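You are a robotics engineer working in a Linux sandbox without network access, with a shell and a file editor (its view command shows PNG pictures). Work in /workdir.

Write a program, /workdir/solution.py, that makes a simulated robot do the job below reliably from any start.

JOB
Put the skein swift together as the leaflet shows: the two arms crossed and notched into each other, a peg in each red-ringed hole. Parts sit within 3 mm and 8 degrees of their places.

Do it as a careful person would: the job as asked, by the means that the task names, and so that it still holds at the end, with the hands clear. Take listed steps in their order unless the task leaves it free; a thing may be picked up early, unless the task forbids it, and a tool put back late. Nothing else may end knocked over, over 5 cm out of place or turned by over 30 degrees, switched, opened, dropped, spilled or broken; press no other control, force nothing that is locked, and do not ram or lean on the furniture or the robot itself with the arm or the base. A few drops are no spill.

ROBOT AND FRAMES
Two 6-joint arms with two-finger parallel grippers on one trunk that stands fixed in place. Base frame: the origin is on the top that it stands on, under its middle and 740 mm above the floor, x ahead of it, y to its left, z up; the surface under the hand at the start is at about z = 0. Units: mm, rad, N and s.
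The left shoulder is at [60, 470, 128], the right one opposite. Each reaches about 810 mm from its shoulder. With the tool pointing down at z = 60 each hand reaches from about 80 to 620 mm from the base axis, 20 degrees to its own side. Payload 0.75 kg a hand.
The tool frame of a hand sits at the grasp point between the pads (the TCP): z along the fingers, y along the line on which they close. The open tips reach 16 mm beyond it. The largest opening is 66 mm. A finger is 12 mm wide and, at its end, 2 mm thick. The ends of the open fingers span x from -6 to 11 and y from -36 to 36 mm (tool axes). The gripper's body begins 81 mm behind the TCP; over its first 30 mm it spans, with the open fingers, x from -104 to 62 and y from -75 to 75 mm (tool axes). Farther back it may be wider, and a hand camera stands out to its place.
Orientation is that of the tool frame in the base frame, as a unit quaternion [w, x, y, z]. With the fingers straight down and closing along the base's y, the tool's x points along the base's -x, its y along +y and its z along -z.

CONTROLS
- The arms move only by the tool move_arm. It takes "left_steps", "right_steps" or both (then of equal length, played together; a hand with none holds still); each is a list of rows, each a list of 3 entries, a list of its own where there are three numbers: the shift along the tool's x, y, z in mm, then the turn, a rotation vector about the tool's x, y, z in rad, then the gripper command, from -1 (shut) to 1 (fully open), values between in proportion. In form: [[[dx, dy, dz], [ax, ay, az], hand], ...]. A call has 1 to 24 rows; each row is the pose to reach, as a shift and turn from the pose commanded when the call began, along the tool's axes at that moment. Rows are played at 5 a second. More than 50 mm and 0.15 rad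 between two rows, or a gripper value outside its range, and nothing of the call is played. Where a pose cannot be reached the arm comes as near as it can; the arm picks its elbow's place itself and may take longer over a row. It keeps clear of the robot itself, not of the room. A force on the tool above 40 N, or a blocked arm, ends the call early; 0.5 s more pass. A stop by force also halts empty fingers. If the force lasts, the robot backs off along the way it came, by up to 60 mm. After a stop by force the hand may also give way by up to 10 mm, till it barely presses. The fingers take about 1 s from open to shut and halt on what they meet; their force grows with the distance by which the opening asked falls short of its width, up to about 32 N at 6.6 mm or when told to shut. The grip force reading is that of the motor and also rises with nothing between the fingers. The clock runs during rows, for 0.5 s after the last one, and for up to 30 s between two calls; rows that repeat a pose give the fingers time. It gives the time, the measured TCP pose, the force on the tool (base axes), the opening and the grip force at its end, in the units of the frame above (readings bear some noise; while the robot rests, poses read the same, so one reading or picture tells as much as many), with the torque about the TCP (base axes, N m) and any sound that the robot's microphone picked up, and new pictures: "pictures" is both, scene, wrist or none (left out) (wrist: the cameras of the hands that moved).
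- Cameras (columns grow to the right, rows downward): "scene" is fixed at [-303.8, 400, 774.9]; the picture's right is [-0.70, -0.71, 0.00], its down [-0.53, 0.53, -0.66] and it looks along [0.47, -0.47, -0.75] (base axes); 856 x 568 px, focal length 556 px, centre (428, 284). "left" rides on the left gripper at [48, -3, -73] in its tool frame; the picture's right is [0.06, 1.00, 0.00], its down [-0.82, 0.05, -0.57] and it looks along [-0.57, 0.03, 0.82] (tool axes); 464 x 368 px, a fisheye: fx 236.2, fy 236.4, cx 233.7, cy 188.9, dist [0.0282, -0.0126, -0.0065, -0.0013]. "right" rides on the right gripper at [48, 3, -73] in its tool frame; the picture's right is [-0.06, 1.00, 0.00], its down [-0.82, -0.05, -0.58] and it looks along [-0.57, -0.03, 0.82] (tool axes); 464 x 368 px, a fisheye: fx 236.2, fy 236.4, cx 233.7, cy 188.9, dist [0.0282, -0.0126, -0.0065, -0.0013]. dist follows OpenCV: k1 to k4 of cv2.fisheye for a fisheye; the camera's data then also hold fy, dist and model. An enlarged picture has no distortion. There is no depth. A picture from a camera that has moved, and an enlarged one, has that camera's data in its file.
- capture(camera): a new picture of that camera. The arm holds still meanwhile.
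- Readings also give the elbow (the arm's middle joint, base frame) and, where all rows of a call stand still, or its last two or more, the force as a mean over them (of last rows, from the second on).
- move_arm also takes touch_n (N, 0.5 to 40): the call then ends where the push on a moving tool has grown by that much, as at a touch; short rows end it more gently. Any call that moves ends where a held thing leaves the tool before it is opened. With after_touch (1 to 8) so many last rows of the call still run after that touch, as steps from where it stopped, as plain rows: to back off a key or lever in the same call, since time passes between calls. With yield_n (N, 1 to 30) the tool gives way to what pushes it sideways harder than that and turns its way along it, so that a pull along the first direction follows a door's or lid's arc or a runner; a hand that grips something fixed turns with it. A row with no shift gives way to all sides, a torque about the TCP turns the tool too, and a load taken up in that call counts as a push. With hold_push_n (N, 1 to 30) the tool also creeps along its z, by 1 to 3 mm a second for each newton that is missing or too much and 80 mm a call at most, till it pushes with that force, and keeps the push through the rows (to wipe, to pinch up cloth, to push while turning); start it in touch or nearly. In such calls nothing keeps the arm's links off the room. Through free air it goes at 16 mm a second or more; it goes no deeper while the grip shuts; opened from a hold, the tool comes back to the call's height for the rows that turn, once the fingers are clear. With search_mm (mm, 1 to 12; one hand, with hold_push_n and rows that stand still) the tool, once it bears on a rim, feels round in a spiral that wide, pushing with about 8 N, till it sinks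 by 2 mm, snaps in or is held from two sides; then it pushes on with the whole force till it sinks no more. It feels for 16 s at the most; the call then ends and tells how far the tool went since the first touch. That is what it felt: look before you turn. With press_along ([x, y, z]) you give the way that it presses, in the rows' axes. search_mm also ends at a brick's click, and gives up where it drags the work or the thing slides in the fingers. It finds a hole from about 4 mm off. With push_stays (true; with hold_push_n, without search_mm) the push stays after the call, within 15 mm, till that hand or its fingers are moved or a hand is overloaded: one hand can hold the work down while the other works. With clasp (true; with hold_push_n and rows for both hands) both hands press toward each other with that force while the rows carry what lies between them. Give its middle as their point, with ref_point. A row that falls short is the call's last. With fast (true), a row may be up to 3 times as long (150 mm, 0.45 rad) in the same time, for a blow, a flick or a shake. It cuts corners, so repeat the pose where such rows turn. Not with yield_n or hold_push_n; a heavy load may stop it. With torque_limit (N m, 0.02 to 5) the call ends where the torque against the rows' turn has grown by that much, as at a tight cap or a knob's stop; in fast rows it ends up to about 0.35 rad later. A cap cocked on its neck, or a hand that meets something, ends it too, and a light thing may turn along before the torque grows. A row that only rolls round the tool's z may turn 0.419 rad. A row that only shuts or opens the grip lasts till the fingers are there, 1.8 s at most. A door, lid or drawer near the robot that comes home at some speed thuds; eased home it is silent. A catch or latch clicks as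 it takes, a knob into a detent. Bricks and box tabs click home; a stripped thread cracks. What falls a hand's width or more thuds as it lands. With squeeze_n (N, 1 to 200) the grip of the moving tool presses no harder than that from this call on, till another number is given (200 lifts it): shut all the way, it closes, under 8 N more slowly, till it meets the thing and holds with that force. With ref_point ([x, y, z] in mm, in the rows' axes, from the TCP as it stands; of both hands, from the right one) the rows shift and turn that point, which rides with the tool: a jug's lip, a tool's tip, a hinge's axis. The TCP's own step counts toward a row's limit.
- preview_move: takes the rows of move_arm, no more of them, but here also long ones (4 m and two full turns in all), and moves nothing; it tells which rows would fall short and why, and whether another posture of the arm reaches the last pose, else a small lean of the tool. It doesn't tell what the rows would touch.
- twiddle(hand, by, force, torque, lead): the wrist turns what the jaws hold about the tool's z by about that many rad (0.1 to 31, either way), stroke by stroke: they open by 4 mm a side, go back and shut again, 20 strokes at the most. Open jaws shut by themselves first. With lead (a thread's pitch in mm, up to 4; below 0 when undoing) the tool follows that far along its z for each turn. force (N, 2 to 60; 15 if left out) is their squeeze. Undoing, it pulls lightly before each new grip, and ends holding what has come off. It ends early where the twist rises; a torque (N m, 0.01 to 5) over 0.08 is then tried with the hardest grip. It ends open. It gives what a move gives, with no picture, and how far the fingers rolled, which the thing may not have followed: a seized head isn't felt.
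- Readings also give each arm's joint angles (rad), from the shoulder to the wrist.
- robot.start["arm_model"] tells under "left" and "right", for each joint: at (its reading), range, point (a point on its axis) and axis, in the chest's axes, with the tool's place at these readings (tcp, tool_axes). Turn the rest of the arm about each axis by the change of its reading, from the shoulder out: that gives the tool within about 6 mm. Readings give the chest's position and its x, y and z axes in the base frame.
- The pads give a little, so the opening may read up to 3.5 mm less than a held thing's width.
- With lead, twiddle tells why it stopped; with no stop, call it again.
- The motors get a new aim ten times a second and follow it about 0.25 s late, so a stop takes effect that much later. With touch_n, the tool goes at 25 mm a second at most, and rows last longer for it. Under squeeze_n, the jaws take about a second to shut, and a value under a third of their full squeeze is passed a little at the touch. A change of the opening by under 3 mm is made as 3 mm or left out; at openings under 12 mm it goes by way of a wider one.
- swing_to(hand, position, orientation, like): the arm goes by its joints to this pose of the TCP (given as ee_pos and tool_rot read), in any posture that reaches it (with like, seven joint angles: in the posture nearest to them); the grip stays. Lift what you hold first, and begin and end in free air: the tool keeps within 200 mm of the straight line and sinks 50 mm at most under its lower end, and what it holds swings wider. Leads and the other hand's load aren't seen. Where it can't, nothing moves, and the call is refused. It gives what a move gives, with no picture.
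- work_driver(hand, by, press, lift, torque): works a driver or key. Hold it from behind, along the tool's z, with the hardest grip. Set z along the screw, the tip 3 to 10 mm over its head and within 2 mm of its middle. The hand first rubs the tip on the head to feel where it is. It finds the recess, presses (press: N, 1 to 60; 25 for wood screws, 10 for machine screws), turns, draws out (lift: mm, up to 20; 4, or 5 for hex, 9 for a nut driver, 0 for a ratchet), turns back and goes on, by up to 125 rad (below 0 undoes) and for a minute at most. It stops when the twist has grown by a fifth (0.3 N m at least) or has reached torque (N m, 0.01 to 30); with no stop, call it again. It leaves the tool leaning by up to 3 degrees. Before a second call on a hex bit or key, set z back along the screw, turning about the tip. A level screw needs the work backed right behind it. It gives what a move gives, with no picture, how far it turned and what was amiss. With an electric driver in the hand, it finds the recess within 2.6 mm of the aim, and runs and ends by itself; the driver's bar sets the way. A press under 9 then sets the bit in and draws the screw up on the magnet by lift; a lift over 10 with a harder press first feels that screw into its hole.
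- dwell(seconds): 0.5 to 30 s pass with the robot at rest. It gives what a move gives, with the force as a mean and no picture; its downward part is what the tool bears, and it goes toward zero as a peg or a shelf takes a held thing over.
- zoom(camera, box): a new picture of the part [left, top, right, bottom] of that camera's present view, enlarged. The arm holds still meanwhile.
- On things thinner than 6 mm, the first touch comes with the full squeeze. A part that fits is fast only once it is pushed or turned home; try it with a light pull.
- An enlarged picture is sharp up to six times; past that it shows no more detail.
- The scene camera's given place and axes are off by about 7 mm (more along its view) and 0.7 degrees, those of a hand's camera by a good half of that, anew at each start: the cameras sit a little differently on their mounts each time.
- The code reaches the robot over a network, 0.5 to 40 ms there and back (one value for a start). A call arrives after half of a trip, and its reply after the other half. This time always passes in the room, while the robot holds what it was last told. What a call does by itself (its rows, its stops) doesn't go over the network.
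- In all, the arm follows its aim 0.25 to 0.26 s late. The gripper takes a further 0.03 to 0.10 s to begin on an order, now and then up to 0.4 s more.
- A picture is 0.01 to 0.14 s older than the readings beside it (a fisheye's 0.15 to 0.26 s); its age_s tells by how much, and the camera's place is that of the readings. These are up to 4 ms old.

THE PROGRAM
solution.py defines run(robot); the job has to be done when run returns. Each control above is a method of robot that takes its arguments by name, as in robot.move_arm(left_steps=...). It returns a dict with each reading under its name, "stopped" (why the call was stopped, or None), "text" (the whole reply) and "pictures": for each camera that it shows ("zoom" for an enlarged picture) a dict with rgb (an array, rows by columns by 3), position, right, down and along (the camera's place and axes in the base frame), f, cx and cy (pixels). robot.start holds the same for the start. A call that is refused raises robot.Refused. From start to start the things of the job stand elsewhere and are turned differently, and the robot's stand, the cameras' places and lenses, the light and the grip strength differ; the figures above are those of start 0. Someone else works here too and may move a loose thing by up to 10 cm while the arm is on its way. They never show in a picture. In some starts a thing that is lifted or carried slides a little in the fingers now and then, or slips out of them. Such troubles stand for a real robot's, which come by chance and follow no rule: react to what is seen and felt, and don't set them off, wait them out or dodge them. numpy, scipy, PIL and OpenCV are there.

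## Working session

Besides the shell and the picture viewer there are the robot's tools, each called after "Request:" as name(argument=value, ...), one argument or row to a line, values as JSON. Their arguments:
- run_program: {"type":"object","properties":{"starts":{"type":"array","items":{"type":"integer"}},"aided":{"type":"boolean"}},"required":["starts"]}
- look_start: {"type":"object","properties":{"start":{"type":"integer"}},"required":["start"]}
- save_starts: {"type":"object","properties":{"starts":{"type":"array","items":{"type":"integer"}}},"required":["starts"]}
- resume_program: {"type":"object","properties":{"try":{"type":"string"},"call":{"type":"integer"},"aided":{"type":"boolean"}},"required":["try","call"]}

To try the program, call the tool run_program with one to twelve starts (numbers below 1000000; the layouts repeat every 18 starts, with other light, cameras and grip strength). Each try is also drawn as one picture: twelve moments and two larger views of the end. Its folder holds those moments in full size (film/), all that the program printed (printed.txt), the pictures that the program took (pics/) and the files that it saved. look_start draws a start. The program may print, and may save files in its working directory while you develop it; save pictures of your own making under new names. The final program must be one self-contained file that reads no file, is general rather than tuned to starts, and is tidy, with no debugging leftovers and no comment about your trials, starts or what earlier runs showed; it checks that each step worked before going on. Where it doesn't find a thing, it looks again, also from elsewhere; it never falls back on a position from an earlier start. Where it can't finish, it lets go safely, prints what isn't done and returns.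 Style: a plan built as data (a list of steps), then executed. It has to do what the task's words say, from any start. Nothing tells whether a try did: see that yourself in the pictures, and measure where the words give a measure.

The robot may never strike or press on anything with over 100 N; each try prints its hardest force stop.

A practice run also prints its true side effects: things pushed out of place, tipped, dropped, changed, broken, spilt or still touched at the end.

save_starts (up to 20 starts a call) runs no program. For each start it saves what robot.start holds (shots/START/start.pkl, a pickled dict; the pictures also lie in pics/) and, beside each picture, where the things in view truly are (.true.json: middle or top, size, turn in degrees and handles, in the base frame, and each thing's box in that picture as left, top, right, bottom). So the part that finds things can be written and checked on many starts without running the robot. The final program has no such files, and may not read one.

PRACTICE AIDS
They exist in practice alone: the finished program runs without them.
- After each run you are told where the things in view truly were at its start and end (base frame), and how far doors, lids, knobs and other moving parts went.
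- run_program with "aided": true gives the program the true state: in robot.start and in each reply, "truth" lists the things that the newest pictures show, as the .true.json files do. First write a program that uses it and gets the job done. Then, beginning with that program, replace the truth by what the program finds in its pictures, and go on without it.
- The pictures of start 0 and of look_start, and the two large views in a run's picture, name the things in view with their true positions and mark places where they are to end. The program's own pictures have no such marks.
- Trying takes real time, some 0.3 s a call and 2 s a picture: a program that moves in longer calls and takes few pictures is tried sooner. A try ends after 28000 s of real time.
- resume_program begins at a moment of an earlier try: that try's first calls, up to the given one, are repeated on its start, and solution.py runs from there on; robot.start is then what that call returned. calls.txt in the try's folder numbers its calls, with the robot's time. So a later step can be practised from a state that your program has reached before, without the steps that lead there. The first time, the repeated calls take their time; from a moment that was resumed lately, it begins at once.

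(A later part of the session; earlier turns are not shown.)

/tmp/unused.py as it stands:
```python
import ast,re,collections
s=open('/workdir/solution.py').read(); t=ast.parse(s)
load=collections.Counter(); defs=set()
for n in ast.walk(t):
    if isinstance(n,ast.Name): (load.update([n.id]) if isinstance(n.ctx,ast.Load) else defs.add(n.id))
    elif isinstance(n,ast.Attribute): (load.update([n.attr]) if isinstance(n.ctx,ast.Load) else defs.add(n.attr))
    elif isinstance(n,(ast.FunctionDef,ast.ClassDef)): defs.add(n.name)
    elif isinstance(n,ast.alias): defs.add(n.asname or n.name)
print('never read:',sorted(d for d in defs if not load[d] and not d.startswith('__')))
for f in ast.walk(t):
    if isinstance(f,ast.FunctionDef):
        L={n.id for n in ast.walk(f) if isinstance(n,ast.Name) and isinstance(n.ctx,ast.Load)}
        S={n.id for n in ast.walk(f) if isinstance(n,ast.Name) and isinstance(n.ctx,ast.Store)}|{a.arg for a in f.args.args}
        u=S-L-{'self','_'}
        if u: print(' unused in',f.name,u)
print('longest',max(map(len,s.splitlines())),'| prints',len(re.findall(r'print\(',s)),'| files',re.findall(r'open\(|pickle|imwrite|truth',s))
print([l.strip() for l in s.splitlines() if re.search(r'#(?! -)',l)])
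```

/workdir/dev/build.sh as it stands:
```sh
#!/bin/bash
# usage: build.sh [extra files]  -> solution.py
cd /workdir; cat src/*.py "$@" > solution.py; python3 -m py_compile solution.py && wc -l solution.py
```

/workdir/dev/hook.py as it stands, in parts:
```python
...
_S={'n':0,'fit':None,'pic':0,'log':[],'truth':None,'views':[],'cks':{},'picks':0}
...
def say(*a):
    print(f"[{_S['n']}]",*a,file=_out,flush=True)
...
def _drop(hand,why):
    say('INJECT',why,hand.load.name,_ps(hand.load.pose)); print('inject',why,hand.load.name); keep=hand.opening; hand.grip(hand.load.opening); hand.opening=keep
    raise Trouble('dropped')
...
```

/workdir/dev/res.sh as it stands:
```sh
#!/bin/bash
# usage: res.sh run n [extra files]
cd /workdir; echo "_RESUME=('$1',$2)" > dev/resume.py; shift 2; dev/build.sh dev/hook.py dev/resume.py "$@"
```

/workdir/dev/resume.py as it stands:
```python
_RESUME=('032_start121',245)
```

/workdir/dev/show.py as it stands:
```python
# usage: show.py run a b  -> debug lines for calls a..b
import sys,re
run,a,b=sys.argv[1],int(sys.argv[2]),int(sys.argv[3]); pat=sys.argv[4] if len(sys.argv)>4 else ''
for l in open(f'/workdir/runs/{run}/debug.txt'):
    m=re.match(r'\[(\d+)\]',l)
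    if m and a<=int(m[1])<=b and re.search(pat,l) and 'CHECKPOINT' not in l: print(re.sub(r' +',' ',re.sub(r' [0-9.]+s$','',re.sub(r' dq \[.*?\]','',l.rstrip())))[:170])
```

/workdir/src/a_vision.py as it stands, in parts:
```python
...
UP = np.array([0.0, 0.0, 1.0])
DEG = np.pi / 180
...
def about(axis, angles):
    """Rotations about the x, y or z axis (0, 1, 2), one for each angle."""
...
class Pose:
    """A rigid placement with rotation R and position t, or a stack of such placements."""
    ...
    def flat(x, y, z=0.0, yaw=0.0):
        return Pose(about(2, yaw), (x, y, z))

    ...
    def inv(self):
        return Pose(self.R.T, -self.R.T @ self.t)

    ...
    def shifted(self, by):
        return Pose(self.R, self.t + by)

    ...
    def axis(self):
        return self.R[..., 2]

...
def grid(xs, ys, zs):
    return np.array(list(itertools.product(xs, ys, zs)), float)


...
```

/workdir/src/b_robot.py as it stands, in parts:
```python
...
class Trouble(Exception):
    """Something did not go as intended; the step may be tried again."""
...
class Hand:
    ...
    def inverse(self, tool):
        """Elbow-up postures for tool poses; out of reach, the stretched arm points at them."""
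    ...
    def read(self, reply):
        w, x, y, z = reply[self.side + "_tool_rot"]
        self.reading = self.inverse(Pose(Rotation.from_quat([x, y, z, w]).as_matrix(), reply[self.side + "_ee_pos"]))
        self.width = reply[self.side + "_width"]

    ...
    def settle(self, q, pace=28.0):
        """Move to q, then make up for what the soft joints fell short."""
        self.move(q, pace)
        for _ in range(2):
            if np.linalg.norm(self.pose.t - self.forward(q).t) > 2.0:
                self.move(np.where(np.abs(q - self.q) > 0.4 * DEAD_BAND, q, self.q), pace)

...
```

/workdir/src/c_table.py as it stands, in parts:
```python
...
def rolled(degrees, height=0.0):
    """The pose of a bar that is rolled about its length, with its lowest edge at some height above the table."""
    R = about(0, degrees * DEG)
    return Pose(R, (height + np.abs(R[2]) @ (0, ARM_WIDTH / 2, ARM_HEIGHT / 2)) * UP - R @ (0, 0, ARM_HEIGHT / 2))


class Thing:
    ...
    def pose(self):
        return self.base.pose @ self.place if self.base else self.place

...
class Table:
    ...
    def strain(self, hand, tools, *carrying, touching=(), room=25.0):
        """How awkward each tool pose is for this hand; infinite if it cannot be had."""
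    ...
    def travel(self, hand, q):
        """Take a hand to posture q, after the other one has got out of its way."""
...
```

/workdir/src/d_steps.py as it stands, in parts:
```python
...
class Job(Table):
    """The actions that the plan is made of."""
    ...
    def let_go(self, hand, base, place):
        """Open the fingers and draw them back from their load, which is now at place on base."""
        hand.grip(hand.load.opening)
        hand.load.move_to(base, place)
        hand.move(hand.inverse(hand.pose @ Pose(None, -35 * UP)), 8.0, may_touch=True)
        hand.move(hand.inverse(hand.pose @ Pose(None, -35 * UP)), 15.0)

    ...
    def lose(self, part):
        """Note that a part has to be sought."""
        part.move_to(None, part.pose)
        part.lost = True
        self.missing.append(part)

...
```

```bash
cd /workdir && cat src/b_robot.py; grep -n "CHECKPOINT\|choose\|PRINT" runs/033_start169/debug.txt | head -40
```

```text
# ---------------------------------------------------------------- the arms

ELBOW, FOREARM, HAND_LENGTH = np.array([60.0, 0.0, 300.0]), 300.0, 199.8
JOINT_LOW = np.array([-3.0, -1.78, 0.1, -3.0, 0.15, -3.0])
JOINT_HIGH = np.array([3.0, 1.19, 3.0, 3.0, 2.15, 3.0])
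DEAD_BAND = np.array([0.002, 0.012, 0.008, 0.004, 0.005, 0.004])
OFFSET_SPREAD = np.array([0.6, 0.6, 0.6, 2.0, 1.2, 2.5]) * DEG
PARKED = np.array([0.0, -0.15, 1.3, 0.0, 2.05, 0.0])
WAIST, SHOULDER, WRIST_PITCH, WRIST_ROLL = 0, 1, 4, 5
FULL_OPENING = 66.0
FINGER_EDGE = np.array([(18.0, 18.3, -28.5), (8.9, 0, 15.6), (-1.6, 0, 15.7), (-10.7, 2.1, -15.5)])
FINGER_ROOT = np.array([(-25.0, 1, -72), (-25, 150, -72), (26, 150, -44), (26, 28, -42)])
RAIL = np.array([(-10.0, -200, -69), (-10, 200, -69), (-10, 200, -105), (-10, -200, -105)])

# The links as balls (x, y, z, radius) in their own frames; a finger's y is counted from its pad.
UPPER_BALLS = np.array([(0, 0, z, 30) for z in range(90, 290, 35)] + [(5, 0, 295, 38), (55, 0, 300, 48)], float)
FORE_BALLS = np.array([(0, 0, z, 32) for z in range(40, 170, 32)] + [(0, 0, z, 46) for z in (200, 235, 270, 300)], float)
BODY_BALLS = np.array([(0, 0, -165, 42), (5, 0, -125, 44), (48, 0, -73, 16), (-45, 0, -112, 28), (-84, 0, -108, 36)] +
                      [(x, y, -98, 26) for x in (-2, 34) for y in (-50, -17, 17, 50)] + [(10, y, -100, 22) for y in (-80, 80)], float)
FINGER_BALLS = np.array([(3.5, -1, 10, 6.5), (3.5, 1, 0, 8.5), (3.5, 5, -16, 13), (3, 11, -34, 20), (2, 17, -58, 25)])


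class Trouble(Exception):
    """Something did not go as intended; the step may be tried again."""


class Fingers(Shape):
    """The edges of both fingers that the hand's own camera sees, placed by a pose in the tool frame."""

    def __init__(self, opening, frame):
        self.lines = [frame.local((FINGER_EDGE + (0, opening / 2, 0)) * (1, side, 1))[::side] for side in (1, -1)]

    def outline(self, eye, step):
        return join([line_points(a, b, 1.0) for line in self.lines for a, b in zip(line, line[1:])])


class Hand:
    """One arm with its gripper and camera.

    Joint angles q are true ones: the motors' readings plus offsets that are learnt from what the camera sees.
    """

    def __init__(self, robot, side):
        start = robot.start
        self.robot, self.side, self.sign = robot, side, 1 if side == "left" else -1
        self.shoulder = Pose(np.transpose(start["chest axes"]), start["chest position"])((60.0, 470.0 * self.sign, 0))
        self.read(start)
        self.aim, self.aim_lost, self.offsets = self.reading, np.zeros(6, bool), np.zeros(6)
        self.lags = np.array([-DEAD_BAND, DEAD_BAND])
        self.opening = FULL_OPENING
        self.lens = View(start["pictures"][side])
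        self.mount = self.given_mount = self.forward(self.reading).inv() @ self.lens.pose
        self.riders, self.goal, self.shunned, self.setbacks, self.knocks = [], self.pose, [], 0, 0

    # -- kinematics

    def links(self, q):
        """Poses of the upper arm, the forearm and the tool, for one posture or a stack of them."""
        q = np.moveaxis(q, -1, 0)
        upper = Pose(about(2, q[0]) @ about(1, q[1]), self.shoulder)
        fore = upper @ Pose(about(1, q[2]), ELBOW)
        wrist = fore @ Pose(about(2, q[3]) @ about(1, q[4]) @ about(2, q[5]), FOREARM * UP)
        return upper, fore, wrist @ Pose(None, HAND_LENGTH * UP)

    def forward(self, q):
        return self.links(q)[2]

    def inverse(self, tool):
        """Elbow-up postures for tool poses; out of reach, the stretched arm points at them."""
        x, y, z = np.moveaxis(tool.t - HAND_LENGTH * tool.axis - self.shoulder, -1, 0)
        upper, crank = np.linalg.norm(ELBOW), np.arctan2(ELBOW[0], ELBOW[2])
        waist, slope, span = np.arctan2(y, x), np.arctan2(np.hypot(x, y), z), np.sqrt(x * x + y * y + z * z)
        rise = slope - np.arccos(np.clip((upper ** 2 + span ** 2 - FOREARM ** 2) / (2 * upper * span), -1, 1)) - crank
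        fall = slope + np.arccos(np.clip((FOREARM ** 2 + span ** 2 - upper ** 2) / (2 * FOREARM * span), -1, 1))
        M = (about(2, waist) @ about(1, fall)).swapaxes(-1, -2) @ tool.R
        return np.stack([waist, rise, fall - rise, np.arctan2(M[..., 1, 2], M[..., 0, 2]),
                         np.arccos(np.clip(M[..., 2, 2], -1, 1)), np.arctan2(M[..., 2, 1], -M[..., 2, 0])], -1)

    def balls(self, q, opening):
        """Centres and radii of balls that cover the arm; those of the fingers come last."""
        fingers = [(FINGER_BALLS + (0, opening / 2, 0, 0)) * (1, side, 1, 1) for side in (1, -1)]
        groups = [UPPER_BALLS, FORE_BALLS, np.vstack([BODY_BALLS, *fingers])]
        centres = [link(group[:, :3]) for link, group in zip(self.links(q), groups)]
        return np.concatenate(centres, -2), np.vstack(groups)[:, 3]

    @property
    def q(self):
        return self.reading + self.offsets

    @property
    def pose(self):
        return self.forward(self.q)

    @property
    def load(self):
        return self.riders[0] if self.riders else None

    @property
    def parked(self):
        return np.abs(self.q - PARKED).max() < 0.15

    # -- moving

    def read(self, reply):
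        w, x, y, z = reply[self.side + "_tool_rot"]
        self.reading = self.inverse(Pose(Rotation.from_quat([x, y, z, w]).as_matrix(), reply[self.side + "_ee_pos"]))
        self.width = reply[self.side + "_width"]

    def play(self, aims):
        """Send joint aims to the arm, as rows of tool poses."""
        for first in range(0, len(aims), 24):
            batch = aims[first:first + 24]
            steps = self.forward(self.aim).inv() @ self.forward(batch)
            grip = float(2 * self.opening / FULL_OPENING - 1)
            rows = [[t.tolist(), turning.tolist(), grip] for t, turning in zip(steps.t, rotvec_of(steps.R))]
            reply = self.robot.move_arm(**{self.side + "_steps": rows})
            self.read(reply)
            self.aim = batch[-1]
            if reply["stopped"] or "out of reach" in reply["text"]:
                self.aim, self.aim_lost = self.reading.copy(), np.ones(6, bool)
                self.knocks += any(word in (reply["stopped"] or "") for word in ("force", "blocked"))
                raise Trouble(reply["stopped"] or f"the {self.side} arm cannot get there")

    def move(self, q, pace=28.0, may_touch=False):
        """Go straight through joint space to q, at most pace mm a row.

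        Friction makes a joint trail its aim. How far it does so each way is learnt from slow, free moves.
        """
        change, before = q - self.q, self.reading
        moving, way = np.abs(change) > 0.0008, ((change > 0).astype(int), np.arange(6))
        goal = np.where(moving, q - self.offsets + self.lags[way], self.aim)
        start = goal - change * moving
        course = self.forward(np.linspace(start, goal, 17))
        speed = max(np.linalg.norm(np.diff(course.t, axis=0), axis=1).max() / pace,
                    np.linalg.norm(rotvec_of(course.R[:-1].swapaxes(1, 2) @ course.R[1:]), axis=1).max() / (pace / 240))
        strides = np.ones(int(np.ceil(16 * speed)) + 2)
        strides[[0, -1]] = 0.4
        share = np.r_[np.cumsum(strides) / strides.sum(), 1]
        self.play(start + share[:, None] * (goal - start))
        if not may_touch and pace < 25:
            shortfall = (q - self.q) * moving
            found = self.aim_lost & moving & ((self.reading - before) * np.sign(change) > 0.01)
            self.aim, self.aim_lost = self.aim - shortfall * found, self.aim_lost & ~found
            self.lags[way] += 0.5 * shortfall * ~found

    def settle(self, q, pace=28.0):
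        """Move to q, then make up for what the soft joints fell short."""
        self.move(q, pace)
        for _ in range(2):
            if np.linalg.norm(self.pose.t - self.forward(q).t) > 2.0:
                self.move(np.where(np.abs(q - self.q) > 0.4 * DEAD_BAND, q, self.q), pace)

    def stir(self, q, point, radius):
        """Circle a point that rides on the tool round where posture q has it, while the other joints keep their push."""
        joints, centre = [WAIST, WRIST_PITCH], self.aim.copy()
        centre[joints] = (q - self.offsets + self.lags.mean(0))[joints]
        levers = np.linalg.norm(self.forward(q + 1e-3 * np.eye(6)[joints])(point[None])[:, 0] - self.forward(q)(point), axis=1) / 1e-3
        angles = np.arange(11) * np.pi / 4
        aims = np.tile(centre, (len(angles) + 2, 1))
        aims[:-2, joints] += np.c_[np.cos(angles), np.sin(angles)] * (radius / levers + DEAD_BAND[joints])
        self.play(aims)

    def relax(self):
        """Put each aim in the middle of its joint's friction, so that no joint is about to slip."""
        self.play(np.tile(self.reading + self.lags.mean(0), (2, 1)))

    def grip(self, opening):
        self.opening = opening
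        self.play(np.tile(self.aim, (4, 1)))

    # -- seeing

    def look(self, points=None):
        """A new picture of the hand's camera: the whole view, or enlarged round the given points."""
        self.lens.pose = self.pose @ self.mount
        box = None if points is None else self.lens.box_round(points)
        if box is None or np.hypot(box[2] - box[0], box[3] - box[1]) > 400:
            picture = self.robot.capture(camera=self.side)["pictures"][self.side]
        else:
            picture = self.robot.zoom(camera=self.side, box=box)["pictures"]["zoom"]
        view = View(picture, self)
        self.reading = self.inverse(view.pose @ self.given_mount.inv())
        tool = self.pose
        view.pose = tool @ self.mount
        view.hide(tool(RAIL))
        for side in (1, -1):
            view.hide(tool((np.vstack([FINGER_EDGE, FINGER_ROOT]) + (0, self.width / 2, 0)) * (1, side, 1)))
        return view

    def find_mount(self):
        """Learn how the camera truly sits on the hand from where the open fingers show in its picture."""
        views = [self.lens, View(self.robot.capture(camera=self.side)["pictures"][self.side])]
        fingers = Fingers(FULL_OPENING, self.given_mount)
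        shifts = np.array(list(itertools.product(np.arange(-10, 10.1, 1.0), repeat=3)))
        darker_inside = 0
        for view in views:
            view.pose = Pose()
            points, _, normals = contour(view, fingers, Pose())
            pixels = view.project(points[::2] + shifts[:, None])
            inside, outside = (view.sample(view.lab[..., 0], pixels + k * normals[::2]) for k in (2, -2))
            darker_inside += np.tanh((outside - inside) / 15).mean(1)
        fit = refine(views, fingers, Pose(None, shifts[darker_inside.argmax()]), (3, 2, 2), give=(0.25,) * 3, shift=4.0)
        if fit.support > 0.5:
            self.mount = self.given_mount @ fit.pose.inv()
1:[0] CHECKPOINT
58:[22] CHECKPOINT
60:[22] choose left dark arm seat 0 pick 0.0 total 0.5 lean 0 at [33.5  0.  21.5] 0.0s
122:[61] CHECKPOINT
124:[61] choose left pale arm seat 1 pick 0.1 total 0.4 lean 12 at [31.6  0.  22. ] 0.0s
181:[98] CHECKPOINT
183:[98] choose right peg 1 seat 3 pick 3.0 total 3.0 lean 22 at [ 3.6  0.  77.4] 0.3s
231:[131] CHECKPOINT
233:[131] choose right peg 3 seat 5 pick 3.0 total 3.0 lean 22 at [ 3.6  0.  77.4] 0.2s
285:[168] CHECKPOINT
287:[168] choose right peg 2 seat 2 pick 3.2 total 3.6 lean 31 at [ 3.5  0.  77.9] 0.1s
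332:[196] CHECKPOINT
334:[196] choose right peg 4 seat 4 pick 3.0 total 3.6 lean 22 at [ 3.6  0.  77.4] 0.1s
385:[235] CHECKPOINT
409:[248] CHECKPOINT
412:[249] PRINT The swift is put together.
413:[249] PRINT robot time 378.2 cpu 58
```

```bash
cd /workdir && cp -r src bak/src_overturn0 && dev/build.sh dev/hook.py && python3 /tmp/unused.py 2>&1 | tail -8
```

```text
1943 solution.py
 unused in edges {'eye'}
 unused in outline {'eye', 'step'}
 unused in could_be {'view', 'others', 'fit'}
 unused in could_be {'view', 'others'}
 unused in persistent_id {'s'}
 unused in persistent_load {'s'}
longest 276 | prints 10 | files ['pickle', 'truth', 'open(', 'truth', 'truth', 'truth', 'pickle', 'pickle', 'pickle', 'imwrite', 'pickle', 'open(', 'pickle', 'open(', 'pickle', 'open(']
["# The links as balls (x, y, z, radius) in their own frames; a finger's y is counted from its pad.", '# ======== dev hook']
```

Request:
run_program(
  starts=[311062],
)

```text
start 311062: the program ran to its end; ended at 387 s after 262 calls; force stops 0; side effects: none; picture: runs/036_start311062/film.png
truly, at the start (base frame, mm): swift foot middle [182.0, -71.0, 38.0], turned -53.0 degrees; dark arm middle [129.0, 177.0, 10.0], turned 12.0 degrees; pale arm middle [148.0, 309.0, 10.0], turned 13.0 degrees; swift peg middle [155.0, -254.0, 54.0], turned -72.0 degrees; swift peg middle [221.0, -232.0, 54.0], turned -72.0 degrees; swift peg middle [173.0, -311.0, 54.0], turned -72.0 degrees; swift peg middle [240.0, -289.0, 54.0], turned -72.0 degrees; peg block middle [197.0, -272.0, 12.0], turned -72.0 degrees; swift leaflet middle [527.0, -58.0, 133.0], turned -89.0 degrees
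truly, at the end (base frame, mm): swift foot middle [182.0, -71.0, 38.0], turned -53.0 degrees; dark arm middle [182.0, -70.0, 52.0], turned 131.0 degrees; pale arm middle [182.0, -70.0, 52.0], turned 41.0 degrees; swift peg middle [107.0, 17.0, 92.0], turned -50.0 degrees; swift peg middle [258.0, -157.0, 92.0], turned -80.0 degrees; swift peg middle [270.0, 5.0, 91.0], turned -125.0 degrees; swift peg middle [95.0, -145.0, 92.0], turned -38.0 degrees; peg block middle [199.0, -273.0, 12.0], turned -72.0 degrees
[262] The swift is put together.
[262] robot time 386.6 cpu 53
```

```bash
cd /workdir && grep -n "CHECKPOINT\|choose\|PRINT" runs/036_start311062/debug.txt | head; cat > /tmp/x_roll.py <<'EOF'

_ROLL=ROLLDEG
_see=Job.see_load
def _sl(self,hand):
    _see(self,hand)
    part=hand.load
    if isinstance(part,Arm) and not _S.get('rolled'):
        _S['rolled']=True
        here=part.pose
        x,y,yaw=grid(here.t[0]+np.arange(-80,81,20),here.t[1]+np.arange(-80,81,20),np.arange(0,360,20)*DEG).T
        spots=Pose(about(2,yaw),np.c_[x,y,0*x])@rolled(*_ROLL)
        s=self.strain(hand,spots@part.place.inv(),part.opening,part,part.place,touching=('table',),room=40.0)
        s=s+np.hypot(x-here.t[0],y-here.t[1])/40
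        say('inject strain',s.min())
        tool=spots[s.argmin()]@part.place.inv()
        self.travel(hand,hand.inverse(tool.shifted(30*UP))); hand.settle(hand.inverse(tool),8.0)
        _drop(hand,'rolled')
Job.see_load=_sl
EOF
sed 's/ROLLDEG/(70,35)/' /tmp/x_roll.py > /tmp/x1.py; n=$(grep CHECKPOINT runs/036_start311062/debug.txt | sed -n 3p | tr -d '[]A-Z '); echo $n; dev/res.sh 036_start311062 $n /tmp/x1.py
```

```text
1:[0] CHECKPOINT
58:[23] CHECKPOINT
60:[23] choose left dark arm seat 0 pick 0.2 total 1.0 lean -12 at [35.3  0.  20.6] 0.0s
131:[69] CHECKPOINT
133:[69] choose left pale arm seat 1 pick 0.1 total 1.0 lean -12 at [35.3  0.  20.6] 0.0s
185:[104] CHECKPOINT
187:[104] choose right peg 1 seat 4 pick 3.0 total 3.0 lean 22 at [ 3.6  0.  77.4] 0.2s
239:[143] CHECKPOINT
241:[143] choose right peg 3 seat 2 pick 3.0 total 3.0 lean 22 at [ 3.6  0.  77.4] 0.1s
293:[180] CHECKPOINT
69
1962 solution.py
```

Request:
resume_program(
  try="036_start311062",
  call=69,
)

```text
start 311062: the program ran to its end; ended at 457 s after 230 calls; force stops 0; side effects: none; picture: runs/037_start311062/film.png
truly, at the start (base frame, mm): swift foot middle [182.0, -71.0, 38.0], turned -53.0 degrees; dark arm middle [129.0, 177.0, 10.0], turned 12.0 degrees; pale arm middle [148.0, 309.0, 10.0], turned 13.0 degrees; swift peg middle [155.0, -254.0, 54.0], turned -72.0 degrees; swift peg middle [221.0, -232.0, 54.0], turned -72.0 degrees; swift peg middle [173.0, -311.0, 54.0], turned -72.0 degrees; swift peg middle [240.0, -289.0, 54.0], turned -72.0 degrees; peg block middle [197.0, -272.0, 12.0], turned -72.0 degrees; swift leaflet middle [527.0, -58.0, 133.0], turned -89.0 degrees
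truly, at the end (base frame, mm): swift foot middle [182.0, -71.0, 38.0], turned -53.0 degrees; dark arm middle [182.0, -71.0, 52.0], turned 129.0 degrees; pale arm middle [182.0, -71.0, 52.0], turned -141.0 degrees; swift peg middle [110.0, 19.0, 92.0], turned -53.0 degrees; swift peg middle [254.0, -160.0, 92.0], turned -85.0 degrees; swift peg middle [271.0, 1.0, 92.0], turned 8.0 degrees; swift peg middle [92.0, -143.0, 91.0], turned -38.0 degrees; peg block middle [198.0, -272.0, 12.0], turned -72.0 degrees
[84] inject rolled pale arm
[85] notch the pale arm into the dark one: dropped
[299] The swift is put together.
[299] robot time 457.4 cpu 44
```

```bash
cd /workdir && python3 dev/show.py 037_start311062 69 150 | cut -c1-190 | grep -v "move \|stir" | head -90
```

```text
[69] best_turn 0 from 128
[69] choose left pale arm seat 1 pick 0.1 total 1.0 lean -12 at [35.3 0. 20.6]
[69] route left 1 -> [-0.7 -0.3 2.4 -0.2 1.2 -0.8]
[72] learn [ 0.5 -0.2 0. -3.4 0.7 0.4] [-0.2 -0.2 0.2 -0.3 1.4 1.3] [-9.9 -8.4]
[72] spot pale arm ok s1.00 n200 e0.90 [143.7 308. -0.3] yaw11.9 ax[0.1 0.2] d[-1.9 1.8 -0.3]
[72] track pale arm ok s1.00 n200 e0.84 [143.7 308.1 -0.3] yaw11.9 ax[0.1 0.1] d[-0. 0. -0.]
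[76] track pale arm ok s0.99 n265 e0.48 [144.1 307.7 -0. ] yaw11.8 ax[ 0. -0.] d[ 0.4 -0.3 0.3]
[78] track pale arm ok s0.96 n285 e0.39 [144. 307.4 -0.2] yaw11.8 ax[-0.2 -0. ] d[-0.1 -0.3 -0.2]
[79] grip left (0.0,) width 29.7
[82] track5 pale arm ok s0.96 n273 e0.40 [143. 306.7 45. ] yaw11.6 ax[ 0.2 -0. ] d[ 0. -0.7 0.2]
[82] see_load left pale arm hold [35.8 -0.2 21. ] yaw-179.8 ax[-12.1 -0.1]
[82] inject strain inf
[82] route left 1 -> [-1.4 0.6 1.7 -0. 2.1 -1.5]
[84] INJECT rolled pale arm [ 63.1 236.9 47.4] yaw0.1 ax[ 0. -53.9]
[84] PRINT inject rolled pale arm
[85] grip left (48.0,) width 47.6
[85] PRINT notch the pale arm into the dark one: dropped
[86] grip left (0.0,) width 0.0
[87] grip left (48.0,) width 47.9
[90] search pale arm FAIL 
[90] search_overturned pale arm FAIL 
[91] search pale arm FAIL 
[91] route left 3 -> [-1.6 -0.5 2.3 0. 1.4 -0.2]
[95] learn [ 0.6 -0.2 0. -3.4 0.8 0.4] [-0.2 -0.2 0.2 -0.3 1.4 1.3] [-9.9 -8.5]
[95] search pale arm ok s0.96 n282 e0.60 [ 69.7 246.6 -0.5] yaw6.9 ax[-0.2 -0. ] 
[95] seek pale arm True
[95] best_turn 0 from 128
[95] choose left pale arm seat 1 pick 0.2 total 1.1 lean -12 at [35.3 0. 20.6]
[95] route left 1 -> [-1.9 -0.2 2.3 0.2 1.1 1. ]
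[97] learn [ 0.6 -0.2 0.1 -3.4 0.7 0.4] [-0.2 -0.2 0.2 -0.3 1.4 1.3] [-9.9 -8.6]
[97] spot pale arm ok s1.00 n201 e0.86 [ 69.4 246.5 0.6] yaw6.7 ax[-0.2 -0.8] d[-0.3 -0.1 1.1]
[97] track pale arm ok s1.00 n201 e0.81 [ 69.4 246.3 0.6] yaw6.7 ax[-0.3 -0.4] d[ 0. -0.2 -0. ]
[101] track pale arm ok s1.00 n269 e0.46 [ 68.8 246.5 0.7] yaw6.7 ax[ 0. -0.2] d[-0.7 0.2 0.1]
[103] track pale arm ok s0.99 n284 e0.38 [ 68.7 246.5 0.5] yaw6.6 ax[ 0.2 -0.1] d[-0.1 -0. -0.2]
[104] grip left (0.0,) width 29.7
[107] track5 pale arm ok s0.96 n271 e0.40 [ 67.6 246.4 45.6] yaw-173.4 ax[0.5 0.3] d[ 0. 0.3 -0.3]
[107] see_load left pale arm hold [33.9 -0.2 19.8] yaw180.0 ax[-12.6 -0.1]
[107] route left 3 -> [-1.3 0.5 1.3 -0.2 1.3 -1.9]
[113] track5 pale arm ok s0.98 n271 e0.39 [154. -37.9 85.5] yaw38.8 ax[-0.2 -0.3] d[-0. -0. 0.1]
[113] see_load left pale arm hold [33.9 -0.1 19.7] yaw179.9 ax[-12.6 -0.3]
[114] spot dark arm ok s0.96 n345 e0.24 [176.7 -73.1 42.7] yaw129.1 ax[-0.3 -0. ] d[-0. 0.7 0.4]
[116] track pale arm ok s0.99 n269 e0.46 [179.2 -73.5 81.9] yaw38.8 ax[-0.2 0.1] d[ 0. -0.1 -0.1]
[116] track dark arm ok s0.98 n323 e0.46 [176.7 -73.2 42.9] yaw129.1 ax[-0.3 -0.3] d[ 0. -0.2 0.1]
[116] watch MISS [ 2.6 -0.1 39. ] yaw -0.3 tilt [-0.2 0.1]
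[118] track pale arm ok s0.99 n269 e0.45 [187.8 -71.3 74.7] yaw40.2 ax[0.3 0. ] d[-0.1 -0. 0.1]
[118] track dark arm ok s0.95 n360 e0.29 [176.2 -73.9 43. ] yaw129.0 ax[1.6 1.1] d[-0.6 -0.6 0.1]
[118] watch MISS [11.2 2.2 31.7] yaw 1.1 tilt [0.3 0. ]
[131] track pale arm ok s1.00 n269 e0.46 [176.4 -72.9 62.7] yaw39.1 ax[ 0.8 -0.9] d[ 0. 0. -0.]
[131] track dark arm ok s0.99 n305 e0.45 [176.5 -73.3 42.9] yaw129.1 ax[-0.2 -0.2] d[ 0.3 0.5 -0.1]
[131] watch MISS [ 0.2 0.3 19.9] yaw -0.0 tilt [ 0.8 -0.9]
[131] enter True
[133] track pale arm ok s0.97 n256 e0.51 [176.7 -72.8 49. ] yaw39.4 ax[ 0.1 -0.2] d[ 0.5 0.3 -0.5]
[133] track dark arm ok s0.95 n237 e0.48 [176.2 -73.1 43.2] yaw129.1 ax[-0.2 -0.1] d[-0.2 0.2 0.3]
[133] watch MISS [0.6 0.3 5.8] yaw 0.3 tilt [ 0.1 -0.2]
[135] track pale arm ok s0.96 n257 e0.53 [177.2 -72.8 42. ] yaw39.0 ax[0.1 0.1] d[-0. -0. -0.1]
[135] track dark arm ok s0.96 n204 e0.34 [176.3 -72.9 43.1] yaw129.1 ax[-0.2 0. ] d[ 0.1 0.2 -0.1]
[135] watch MISS [ 1. 0.1 -1. ] yaw -0.2 tilt [0.1 0.1]
[135] lower True
[136] grip left (48.0,) width 47.9
[139] spot dark arm ok s0.90 n389 e0.30 [175.7 -74.3 42.8] yaw129.0 ax[3.4 2.8] d[-0.5 -1.4 -0.3]
[139] holds True miss [ 0.7 0.1 -0.2] tilt 0.6 s0.96 e1.1
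[139] best_turn 0 from 129
[139] choose right peg 1 seat 4 pick 3.0 total 3.0 lean 22 at [ 3.6 0. 77.4]
[139] route left 1 -> [ 0. -0.1 1.3 0. 2. 0. ]
[141] route right 1 -> [ 0.8 -0.7 2.4 0. 1. -0.1]
[143] learn [ 0.6 -0.2 0. -3.4 0.7 0.4] [-0.2 -0.2 0.1 -0.3 1.5 1.4] [-9.7 -8.9]
[143] spot peg block ok s0.91 n270 e0.30 [ 192.1 -273.1 -0.5] yaw107.9 ax[ 0. -0.1] d[ 0.3 -2. -0.5]
[143] track peg 1 ok s0.90 n48 e2.04 [ 234.4 -291. 11.1] yaw107.9 ax[-0. -0.3] d[-0.2 -0.2 0.7]
[147] track peg 1 ok s0.90 n143 e0.35 [ 234.6 -291.4 11.7] yaw107.9 ax[-0.3 -0.4] d[ 0.2 -0.4 0.6]
[150] track peg 1 ok s0.91 n138 e0.30 [ 234.8 -291.8 11.8] yaw107.9 ax[-0.3 -0.4] d[ 0.2 -0.4 0.1]
```

```bash
cd /workdir && python3 - <<'EOF'
s=open('/tmp/x_roll.py').read()
s=s.replace("""        spots=Pose(about(2,yaw),np.c_[x,y,0*x])@rolled(*_ROLL)
        s=self.strain(hand,spots@part.place.inv(),part.opening,part,part.place,touching=('table',),room=40.0)
""","""        for h in range(_ROLL[1],90,4):
            spots=Pose(about(2,yaw),np.c_[x,y,0*x])@rolled(_ROLL[0],h)
            s=self.strain(hand,spots@part.place.inv(),part.opening,part,part.place,touching=('table',),room=40.0)
            if s.min()<40: break
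        say('inject height',h); assert np.isfinite(s.min())
""")
open('/tmp/x_roll.py','w').write(s)
EOF
sed 's/ROLLDEG/(72,30)/' /tmp/x_roll.py > /tmp/x1.py; dev/res.sh 036_start311062 69 /tmp/x1.py
```

```text
1965 solution.py
```

Request:
resume_program(
  try="036_start311062",
  call=69,
)

```text
start 311062: the program ran to its end; ended at 461 s after 229 calls; force stops 0; side effects: none; picture: runs/038_start311062/film.png
truly, at the start (base frame, mm): swift foot middle [182.0, -71.0, 38.0], turned -53.0 degrees; dark arm middle [129.0, 177.0, 10.0], turned 12.0 degrees; pale arm middle [148.0, 309.0, 10.0], turned 13.0 degrees; swift peg middle [155.0, -254.0, 54.0], turned -72.0 degrees; swift peg middle [221.0, -232.0, 54.0], turned -72.0 degrees; swift peg middle [173.0, -311.0, 54.0], turned -72.0 degrees; swift peg middle [240.0, -289.0, 54.0], turned -72.0 degrees; peg block middle [197.0, -272.0, 12.0], turned -72.0 degrees; swift leaflet middle [527.0, -58.0, 133.0], turned -89.0 degrees
truly, at the end (base frame, mm): swift foot middle [182.0, -71.0, 38.0], turned -53.0 degrees; dark arm middle [182.0, -71.0, 52.0], turned 129.0 degrees; pale arm middle [182.0, -71.0, 52.0], turned -141.0 degrees; swift peg middle [110.0, 19.0, 92.0], turned -51.0 degrees; swift peg middle [254.0, -160.0, 92.0], turned -82.0 degrees; swift peg middle [271.0, 1.0, 92.0], turned 8.0 degrees; swift peg middle [92.0, -143.0, 91.0], turned -44.0 degrees; peg block middle [198.0, -270.0, 12.0], turned -73.0 degrees
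[80] notch the pale arm into the dark one: stopped in row 9 (left hand): the held thing left the tool; the commanded pose is now the measured one
[101] inject rolled pale arm
[102] notch the pale arm into the dark one: dropped
[298] The swift is put together.
[298] robot time 460.8 cpu 48
```

```bash
cd /workdir && python3 dev/show.py 038_start311062 78 118 | cut -c1-190 | grep -v "move \|stir\|learn" | head -60
```

```text
[78] track pale arm ok s0.97 n289 e0.38 [144.1 307.5 -0.2] yaw11.8 ax[-0.1 -0.1] d[ 0.3 0. -0.1]
[79] grip left (0.0,) width 29.7
[80] STOPPED stopped in row 9 (left hand): the held thing left the tool; the commanded pose is now the measured one
[80] PRINT notch the pale arm into the dark one: stopped in row 9 (left hand): the held thing left the tool; the commanded pose is now the measured one
[81] grip left (0.0,) width 0.0
[82] grip left (48.0,) width 47.9
[85] search pale arm ok s0.96 n159 e1.76 [149.2 305.5 -0.8] yaw14.6 ax[0.2 0. ] 
[85] seek pale arm True
[85] best_turn 0 from 128
[85] choose left pale arm seat 1 pick 1.1 total 2.2 lean 25 at [29.4 0. 22.1]
[85] route left 1 -> [-0.7 -0.3 2.4 -0.4 1.3 2.4]
[88] spot pale arm ok s1.00 n247 e0.70 [147.9 304.9 -0.7] yaw14.3 ax[ 0.1 -0.6] d[-1.3 -0.6 0.1]
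[88] track pale arm ok s1.00 n247 e0.67 [147.9 304.9 -0.8] yaw14.3 ax[ 0. -0.3] d[ 0. -0.1 -0. ]
[91] track pale arm ok s0.92 n397 e0.31 [147.8 304.8 -0.5] yaw14.3 ax[ 0.2 -0.7] d[-0.1 -0.1 0.2]
[93] track pale arm ok s0.92 n359 e0.26 [147.7 304.4 -0.7] yaw14.3 ax[ 0.2 -0.2] d[-0.1 -0.4 -0.1]
[94] grip left (0.0,) width 29.7
[97] track5 pale arm ok s0.92 n342 e0.28 [146.4 304.6 42.5] yaw-165.5 ax[2.4 0.2] d[-0.3 -0.1 -2. ]
[97] see_load left pale arm hold [29.7 -0.2 23.1] yaw-179.8 ax[21.9 -0. ]
[97] inject height 50
[97] inject strain 18.21040713120639
[97] route left 3 -> [-1.3 0.4 2. 0.4 2. -1.4]
[101] INJECT rolled pale arm [141.1 313. 64.8] yaw21.3 ax[ 19.9 -50.8]
[101] PRINT inject rolled pale arm
[102] grip left (48.0,) width 47.6
[102] PRINT notch the pale arm into the dark one: dropped
[103] grip left (0.0,) width 0.0
[104] grip left (48.0,) width 47.6
[107] search pale arm FAIL 
[107] search_overturned pale arm FAIL 
[108] search pale arm FAIL 
[108] route left 1 -> [-1.1 -0.4 2.2 -0. 1.5 -0. ]
[110] search pale arm ok s0.98 n242 e0.94 [140.2 326.8 -0.6] yaw21.1 ax[-0.1 -0.2] 
[110] seek pale arm True
[110] best_turn 0 from 128
[110] choose left pale arm seat 1 pick 2.1 total 3.0 lean -25 at [37. 0. 19.2]
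[110] route left 1 -> [-0.4 -0.2 2.4 -0.3 1.3 -0.6]
[112] spot pale arm ok s1.00 n179 e0.86 [138.6 327.2 0.1] yaw21.0 ax[0.2 0.2] d[-1.6 0.4 0.7]
[112] track pale arm ok s1.00 n179 e0.77 [138.6 327.2 0.1] yaw21.0 ax[0.2 0.2] d[-0. 0. -0.]
[115] track pale arm ok s1.00 n231 e0.46 [138.2 326.7 -0. ] yaw21.3 ax[ 0.4 -0.2] d[-0.5 -0.5 -0.1]
[117] track pale arm ok s0.98 n225 e0.41 [138.5 327. -0.5] yaw21.0 ax[-0.2 -0.2] d[ 0.4 0.3 -0.4]
[118] grip left (0.0,) width 29.7
```

```bash
cd /workdir && python3 - <<'EOF'
s=open('/tmp/x_roll.py').read()
s=s.replace("_ROLL=ROLLDEG","_ROLLS=ROLLDEG")
s=s.replace("""    if isinstance(part,Arm) and not _S.get('rolled'):
        _S['rolled']=True
""","""    if isinstance(part,Arm) and part.pose.axis[2]<0.7: _ROLLS.clear()
    if isinstance(part,Arm) and _ROLLS:
        _ROLL=_ROLLS.pop(0)
""")
s=s.replace("range(_ROLL[1],90,4)","range(_ROLL[1],150,4)")
s=s.replace("        _drop(hand,'rolled')","        self.let_go(hand,None,Pose.flat(*part.pose.t[:2],0,part.pose.yaw)); self.lose(part); hand.shunned.clear(); raise Trouble('injected')")
open('/tmp/x_roll.py','w').write(s)
EOF
sed 's/ROLLDEG/[(90,30),(100,30),(80,30),(110,30),(90,100)]/' /tmp/x_roll.py > /tmp/x1.py; dev/res.sh 036_start311062 69 /tmp/x1.py
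```

```text
1966 solution.py
```

Request:
resume_program(
  try="036_start311062",
  call=69,
)

```text
start 311062: the program ran to its end; ended at 318 s after 82 calls; force stops 0; side effects: none; picture: runs/039_start311062/film.png
truly, at the start (base frame, mm): swift foot middle [182.0, -71.0, 38.0], turned -53.0 degrees; dark arm middle [129.0, 177.0, 10.0], turned 12.0 degrees; pale arm middle [148.0, 309.0, 10.0], turned 13.0 degrees; swift peg middle [155.0, -254.0, 54.0], turned -72.0 degrees; swift peg middle [221.0, -232.0, 54.0], turned -72.0 degrees; swift peg middle [173.0, -311.0, 54.0], turned -72.0 degrees; swift peg middle [240.0, -289.0, 54.0], turned -72.0 degrees; peg block middle [197.0, -272.0, 12.0], turned -72.0 degrees; swift leaflet middle [527.0, -58.0, 133.0], turned -89.0 degrees
truly, at the end (base frame, mm): swift foot middle [182.0, -71.0, 38.0], turned -53.0 degrees; dark arm middle [182.0, -70.0, 52.0], turned 130.0 degrees; pale arm middle [111.0, 337.0, 10.0], turned 30.0 degrees; swift peg middle [155.0, -254.0, 54.0], turned -72.0 degrees; swift peg middle [221.0, -232.0, 54.0], turned -72.0 degrees; swift peg middle [173.0, -311.0, 54.0], turned -72.0 degrees; swift peg middle [240.0, -289.0, 54.0], turned -72.0 degrees; peg block middle [197.0, -272.0, 12.0], turned -72.0 degrees
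[94] notch the pale arm into the dark one: injected
[132] notch the pale arm into the dark one: the pale arm was lost from sight
[139] notch the pale arm into the dark one: no hand can fetch the part and bring it to its place
[142] notch the pale arm into the dark one: no hand can fetch the part and bring it to its place
[143] notch the pale arm into the dark one: no hand can fetch the part and bring it to its place
[144] notch the pale arm into the dark one: no hand can fetch the part and bring it to its place
[145] notch the pale arm into the dark one: no hand can fetch the part and bring it to its place
[146] notch the pale arm into the dark one: no hand can fetch the part and bring it to its place
[147] notch the pale arm into the dark one: no hand can fetch the part and bring it to its place
[148] notch the pale arm into the dark one: no hand can fetch the part and bring it to its place
[149] notch the pale arm into the dark one: no hand can fetch the part and bring it to its place
[151] Not done: notch the pale arm into the dark one; put peg 1 of 4 in a red-ringed hole; put peg 2 of 4 in a red-ringed hole; put peg 3 of 4 in a red-ringed hole; put peg 4 of 4 in a red-ringed hole; look over the swift
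[151] robot time 318.0 cpu 55
```

```bash
cd /workdir && python3 dev/show.py 039_start311062 82 141 | cut -c1-190 | grep -v "move \|stir\|learn\|route" | head -70; ls runs/039_start311062/o_*.jpg | tr '\n' ' ' | sed 's/runs.039_start311062.//g'
```

```text
[83] track5 pale arm ok s0.96 n273 e0.41 [143. 306.6 44.8] yaw12.0 ax[ 0.2 -0. ] d[ 0.3 -0.6 -0.1]
[83] see_load left pale arm hold [36.5 -0.1 21. ] yaw-179.3 ax[-11.9 -0.2]
[83] inject height 90
[83] inject strain 10.682145118797095
[92] grip left (48.0,) width 47.9
[94] PRINT notch the pale arm into the dark one: injected
[95] grip left (48.0,) width 47.9
[98] search pale arm FAIL 
[98] search_overturned pale arm FAIL s0.17 n88 e16.68 
[99] search pale arm FAIL 
[101] search pale arm FAIL 
[101] search_overturned pale arm FAIL s0.60 n94 e3.43 
[103] search pale arm FAIL 
[103] search_overturned pale arm FAIL 
[105] search pale arm FAIL 
[105] search_overturned pale arm ok s0.99 n119 e2.09 [189.1 252.7 20.6] yaw56.7 ax[ 0.8 -0.5] 
[105] seek pale arm True
[105] best_turn 0 from 128
[105] choose left pale arm seat None pick 0.1 total -1.0 lean 180 at [-35.5 -0. -1.5]
[107] spot pale arm ok s0.85 n158 e0.62 [188.7 252.3 19.9] yaw56.5 ax[0.2 0. ] d[-0.5 -0.4 -0.7]
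[107] track pale arm ok s0.85 n158 e0.61 [188.7 252.3 19.9] yaw56.5 ax[0.2 0. ] d[0. 0. 0.]
[110] track pale arm ok s0.74 n204 e0.21 [188.3 252.3 20.2] yaw56.5 ax[ 0. -0.1] d[-0.4 0. 0.3]
[112] track pale arm ok s0.73 n180 e0.18 [188.2 252.5 20.4] yaw56.6 ax[ 0.1 -0.2] d[-0.1 0.2 0.2]
[114] track5 pale arm ok s0.71 n176 e0.18 [188.1 252.4 20.4] yaw56.6 ax[ 0.3 -0.2] d[-0. -0.1 0.1]
[115] grip left (0.0,) width 29.7
[117] track5 pale arm ok s0.65 n158 e0.19 [188.6 251.6 65.5] yaw57.2 ax[-0.4 -1. ] d[ 0.3 -0.2 -0.1]
[117] see_load left pale arm hold [-35.9 -0.5 -1.2] yaw0.5 ax[ 0.8 -0.3]
[124] grip left (48.0,) width 47.9
[126] set_down 
[126] best_turn 0 from 128
[126] choose left pale arm seat None pick 1.4 total -1.0 lean -90 at [37.7 15.3 10. ]
[129] spot pale arm ok s0.64 n150 e1.76 [117.4 319.9 17.7] yaw-150.4 ax[-28.3 49.8] d[-7.6 8.6 2.7]
[129] track5 pale arm ok s0.67 n162 e2.00 [117.3 319.9 20.8] yaw-150.4 ax[-28.3 49.8] d[-0.1 -0. 3.1]
[132] track5 pale arm FAIL s0.43 n129 e1.43 
[132] PRINT notch the pale arm into the dark one: the pale arm was lost from sight
[133] grip left (48.0,) width 47.9
[136] search pale arm FAIL 
[136] search_overturned pale arm FAIL s0.43 n124 e2.16 
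[137] search pale arm FAIL 
[139] search pale arm FAIL 
[139] search_overturned pale arm ok s0.96 n106 e0.77 [109.5 334.6 19.2] yaw29.7 ax[ 0.3 -0.2] d[-7.7 14.7 -1.6]
[139] seek pale arm True
[139] best_turn 0 from 128
[139] PRINT notch the pale arm into the dark one: no hand can fetch the part and bring it to its place
[140] grip left (48.0,) width 47.9
o_072.jpg o_076.jpg o_079.jpg o_083.jpg o_098.jpg o_099.jpg o_101.jpg o_103.jpg o_105.jpg o_107.jpg o_110.jpg o_112.jpg o_114.jpg o_117.jpg o_129.jpg o_132.jpg o_136.jpg o_137.jpg o_139.jpg 
```

```bash
cd /workdir && cat > /tmp/x_roll.py <<'EOF'

_see=Job.see_load
_rng=np.random.default_rng(SEED)
def _sl(self,hand):
    _see(self,hand)
    part=hand.load
    if isinstance(part,Arm) and abs(part.pose.axis[2])<0.7: _S['sided']=True
    if isinstance(part,Arm) and not _S.get('sided'):
        roll=_rng.uniform(74,100); base=0 if part.pose.axis[2]>0 else 180
        here=part.pose
        x,y,yaw=grid(np.arange(120,260,20),np.arange(160,300,20)*hand.sign,np.arange(0,360,20)*DEG).T
        for h in range(30,150,4):
            spots=Pose(about(2,yaw),np.c_[x,y,0*x])@rolled(base+roll,h)
            s=self.strain(hand,spots@part.place.inv(),part.opening,part,part.place,touching=('table',),room=40.0)
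            if s.min()<25: break
        say('inject',base,roll,h,s.min()); assert np.isfinite(s.min())
        tool=spots[s.argmin()]@part.place.inv()
        self.travel(hand,hand.inverse(tool.shifted(30*UP))); hand.settle(hand.inverse(tool),8.0)
        self.let_go(hand,None,Pose.flat(*part.pose.t[:2],0,part.pose.yaw)); self.lose(part); hand.shunned.clear(); hand.goal=Pose(); raise Trouble('injected')
Job.see_load=_sl
_mp=make_plan
def make_plan(job): return [s._replace(tries=25) if s.tries==12 else s for s in _mp(job)]
EOF
sed 's/SEED/1/' /tmp/x_roll.py > /tmp/x1.py; dev/res.sh 036_start311062 69 /tmp/x1.py
```

```text
1966 solution.py
```

Request:
resume_program(
  try="036_start311062",
  call=69,
)

```text
start 311062: the program ran to its end; ended at 294 s after 88 calls; force stops 0; side effects: sw high was dropped, not set down; picture: runs/040_start311062/film.png
truly, at the start (base frame, mm): swift foot middle [182.0, -71.0, 38.0], turned -53.0 degrees; dark arm middle [129.0, 177.0, 10.0], turned 12.0 degrees; pale arm middle [148.0, 309.0, 10.0], turned 13.0 degrees; swift peg middle [155.0, -254.0, 54.0], turned -72.0 degrees; swift peg middle [221.0, -232.0, 54.0], turned -72.0 degrees; swift peg middle [173.0, -311.0, 54.0], turned -72.0 degrees; swift peg middle [240.0, -289.0, 54.0], turned -72.0 degrees; peg block middle [197.0, -272.0, 12.0], turned -72.0 degrees; swift leaflet middle [527.0, -58.0, 133.0], turned -89.0 degrees
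truly, at the end (base frame, mm): swift foot middle [182.0, -71.0, 38.0], turned -53.0 degrees; dark arm middle [182.0, -70.0, 52.0], turned 130.0 degrees; pale arm middle [173.0, 371.0, 10.0], turned -165.0 degrees; swift peg middle [155.0, -254.0, 54.0], turned -72.0 degrees; swift peg middle [221.0, -232.0, 54.0], turned -72.0 degrees; swift peg middle [173.0, -311.0, 54.0], turned -72.0 degrees; swift peg middle [240.0, -289.0, 54.0], turned -72.0 degrees; peg block middle [197.0, -272.0, 12.0], turned -72.0 degrees
otch the pale arm into the dark one: no hand can fetch the part and bring it to its place
[136] get clear: there is no room to lay down the pale arm
[136] notch the pale arm into the dark one: no hand can fetch the part and bring it to its place
[137] get clear: there is no room to lay down the pale arm
[137] notch the pale arm into the dark one: no hand can fetch the part and bring it to its place
[138] get clear: there is no room to lay down the pale arm
[138] notch the pale arm into the dark one: no hand can fetch the part and bring it to its place
[139] get clear: there is no room to lay down the pale arm
[139] notch the pale arm into the dark one: no hand can fetch the part and bring it to its place
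[140] get clear: there is no room to lay down the pale arm
[140] notch the pale arm into the dark one: no hand can fetch the part and bring it to its place
[141] get clear: there is no room to lay down the pale arm
[141] notch the pale arm into the dark one: no hand can fetch the part and bring it to its place
[142] get clear: there is no room to lay down the pale arm
[142] notch the pale arm into the dark one: no hand can fetch the part and bring it to its place
[143] get clear: there is no room to lay down the pale arm
[143] notch the pale arm into the dark one: no hand can fetch the part and bring it to its place
[144] get clear: there is no room to lay down the pale arm
[144] notch the pale arm into the dark one: no hand can fetch the part and bring it to its place
[145] get clear: there is no room to lay down the pale arm
[145] notch the pale arm into the dark one: no hand can fetch the part and bring it to its place
[146] get clear: there is no room to lay down the pale arm
[146] notch the pale arm into the dark one: no hand can fetch the part and bring it to its place
[147] get clear: there is no room to lay down the pale arm
[147] notch the pale arm into the dark one: no hand can fetch the part and bring it to its place
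[148] get clear: there is no room to lay down the pale arm
[148] notch the pale arm into the dark one: no hand can fetch the part and bring it to its place
[149] get clear: there is no room to lay down the pale arm
[149] lay down the pale arm: there is no room to lay down the pale arm
[157] Not done: notch the pale arm into the dark one; put peg 1 of 4 in a red-ringed hole; put peg 2 of 4 in a red-ringed hole; put peg 3 of 4 in a red-ringed hole; put peg 4 of 4 in a red-ringed hole; look over the swift
[157] robot time 293.6 cpu 26
```

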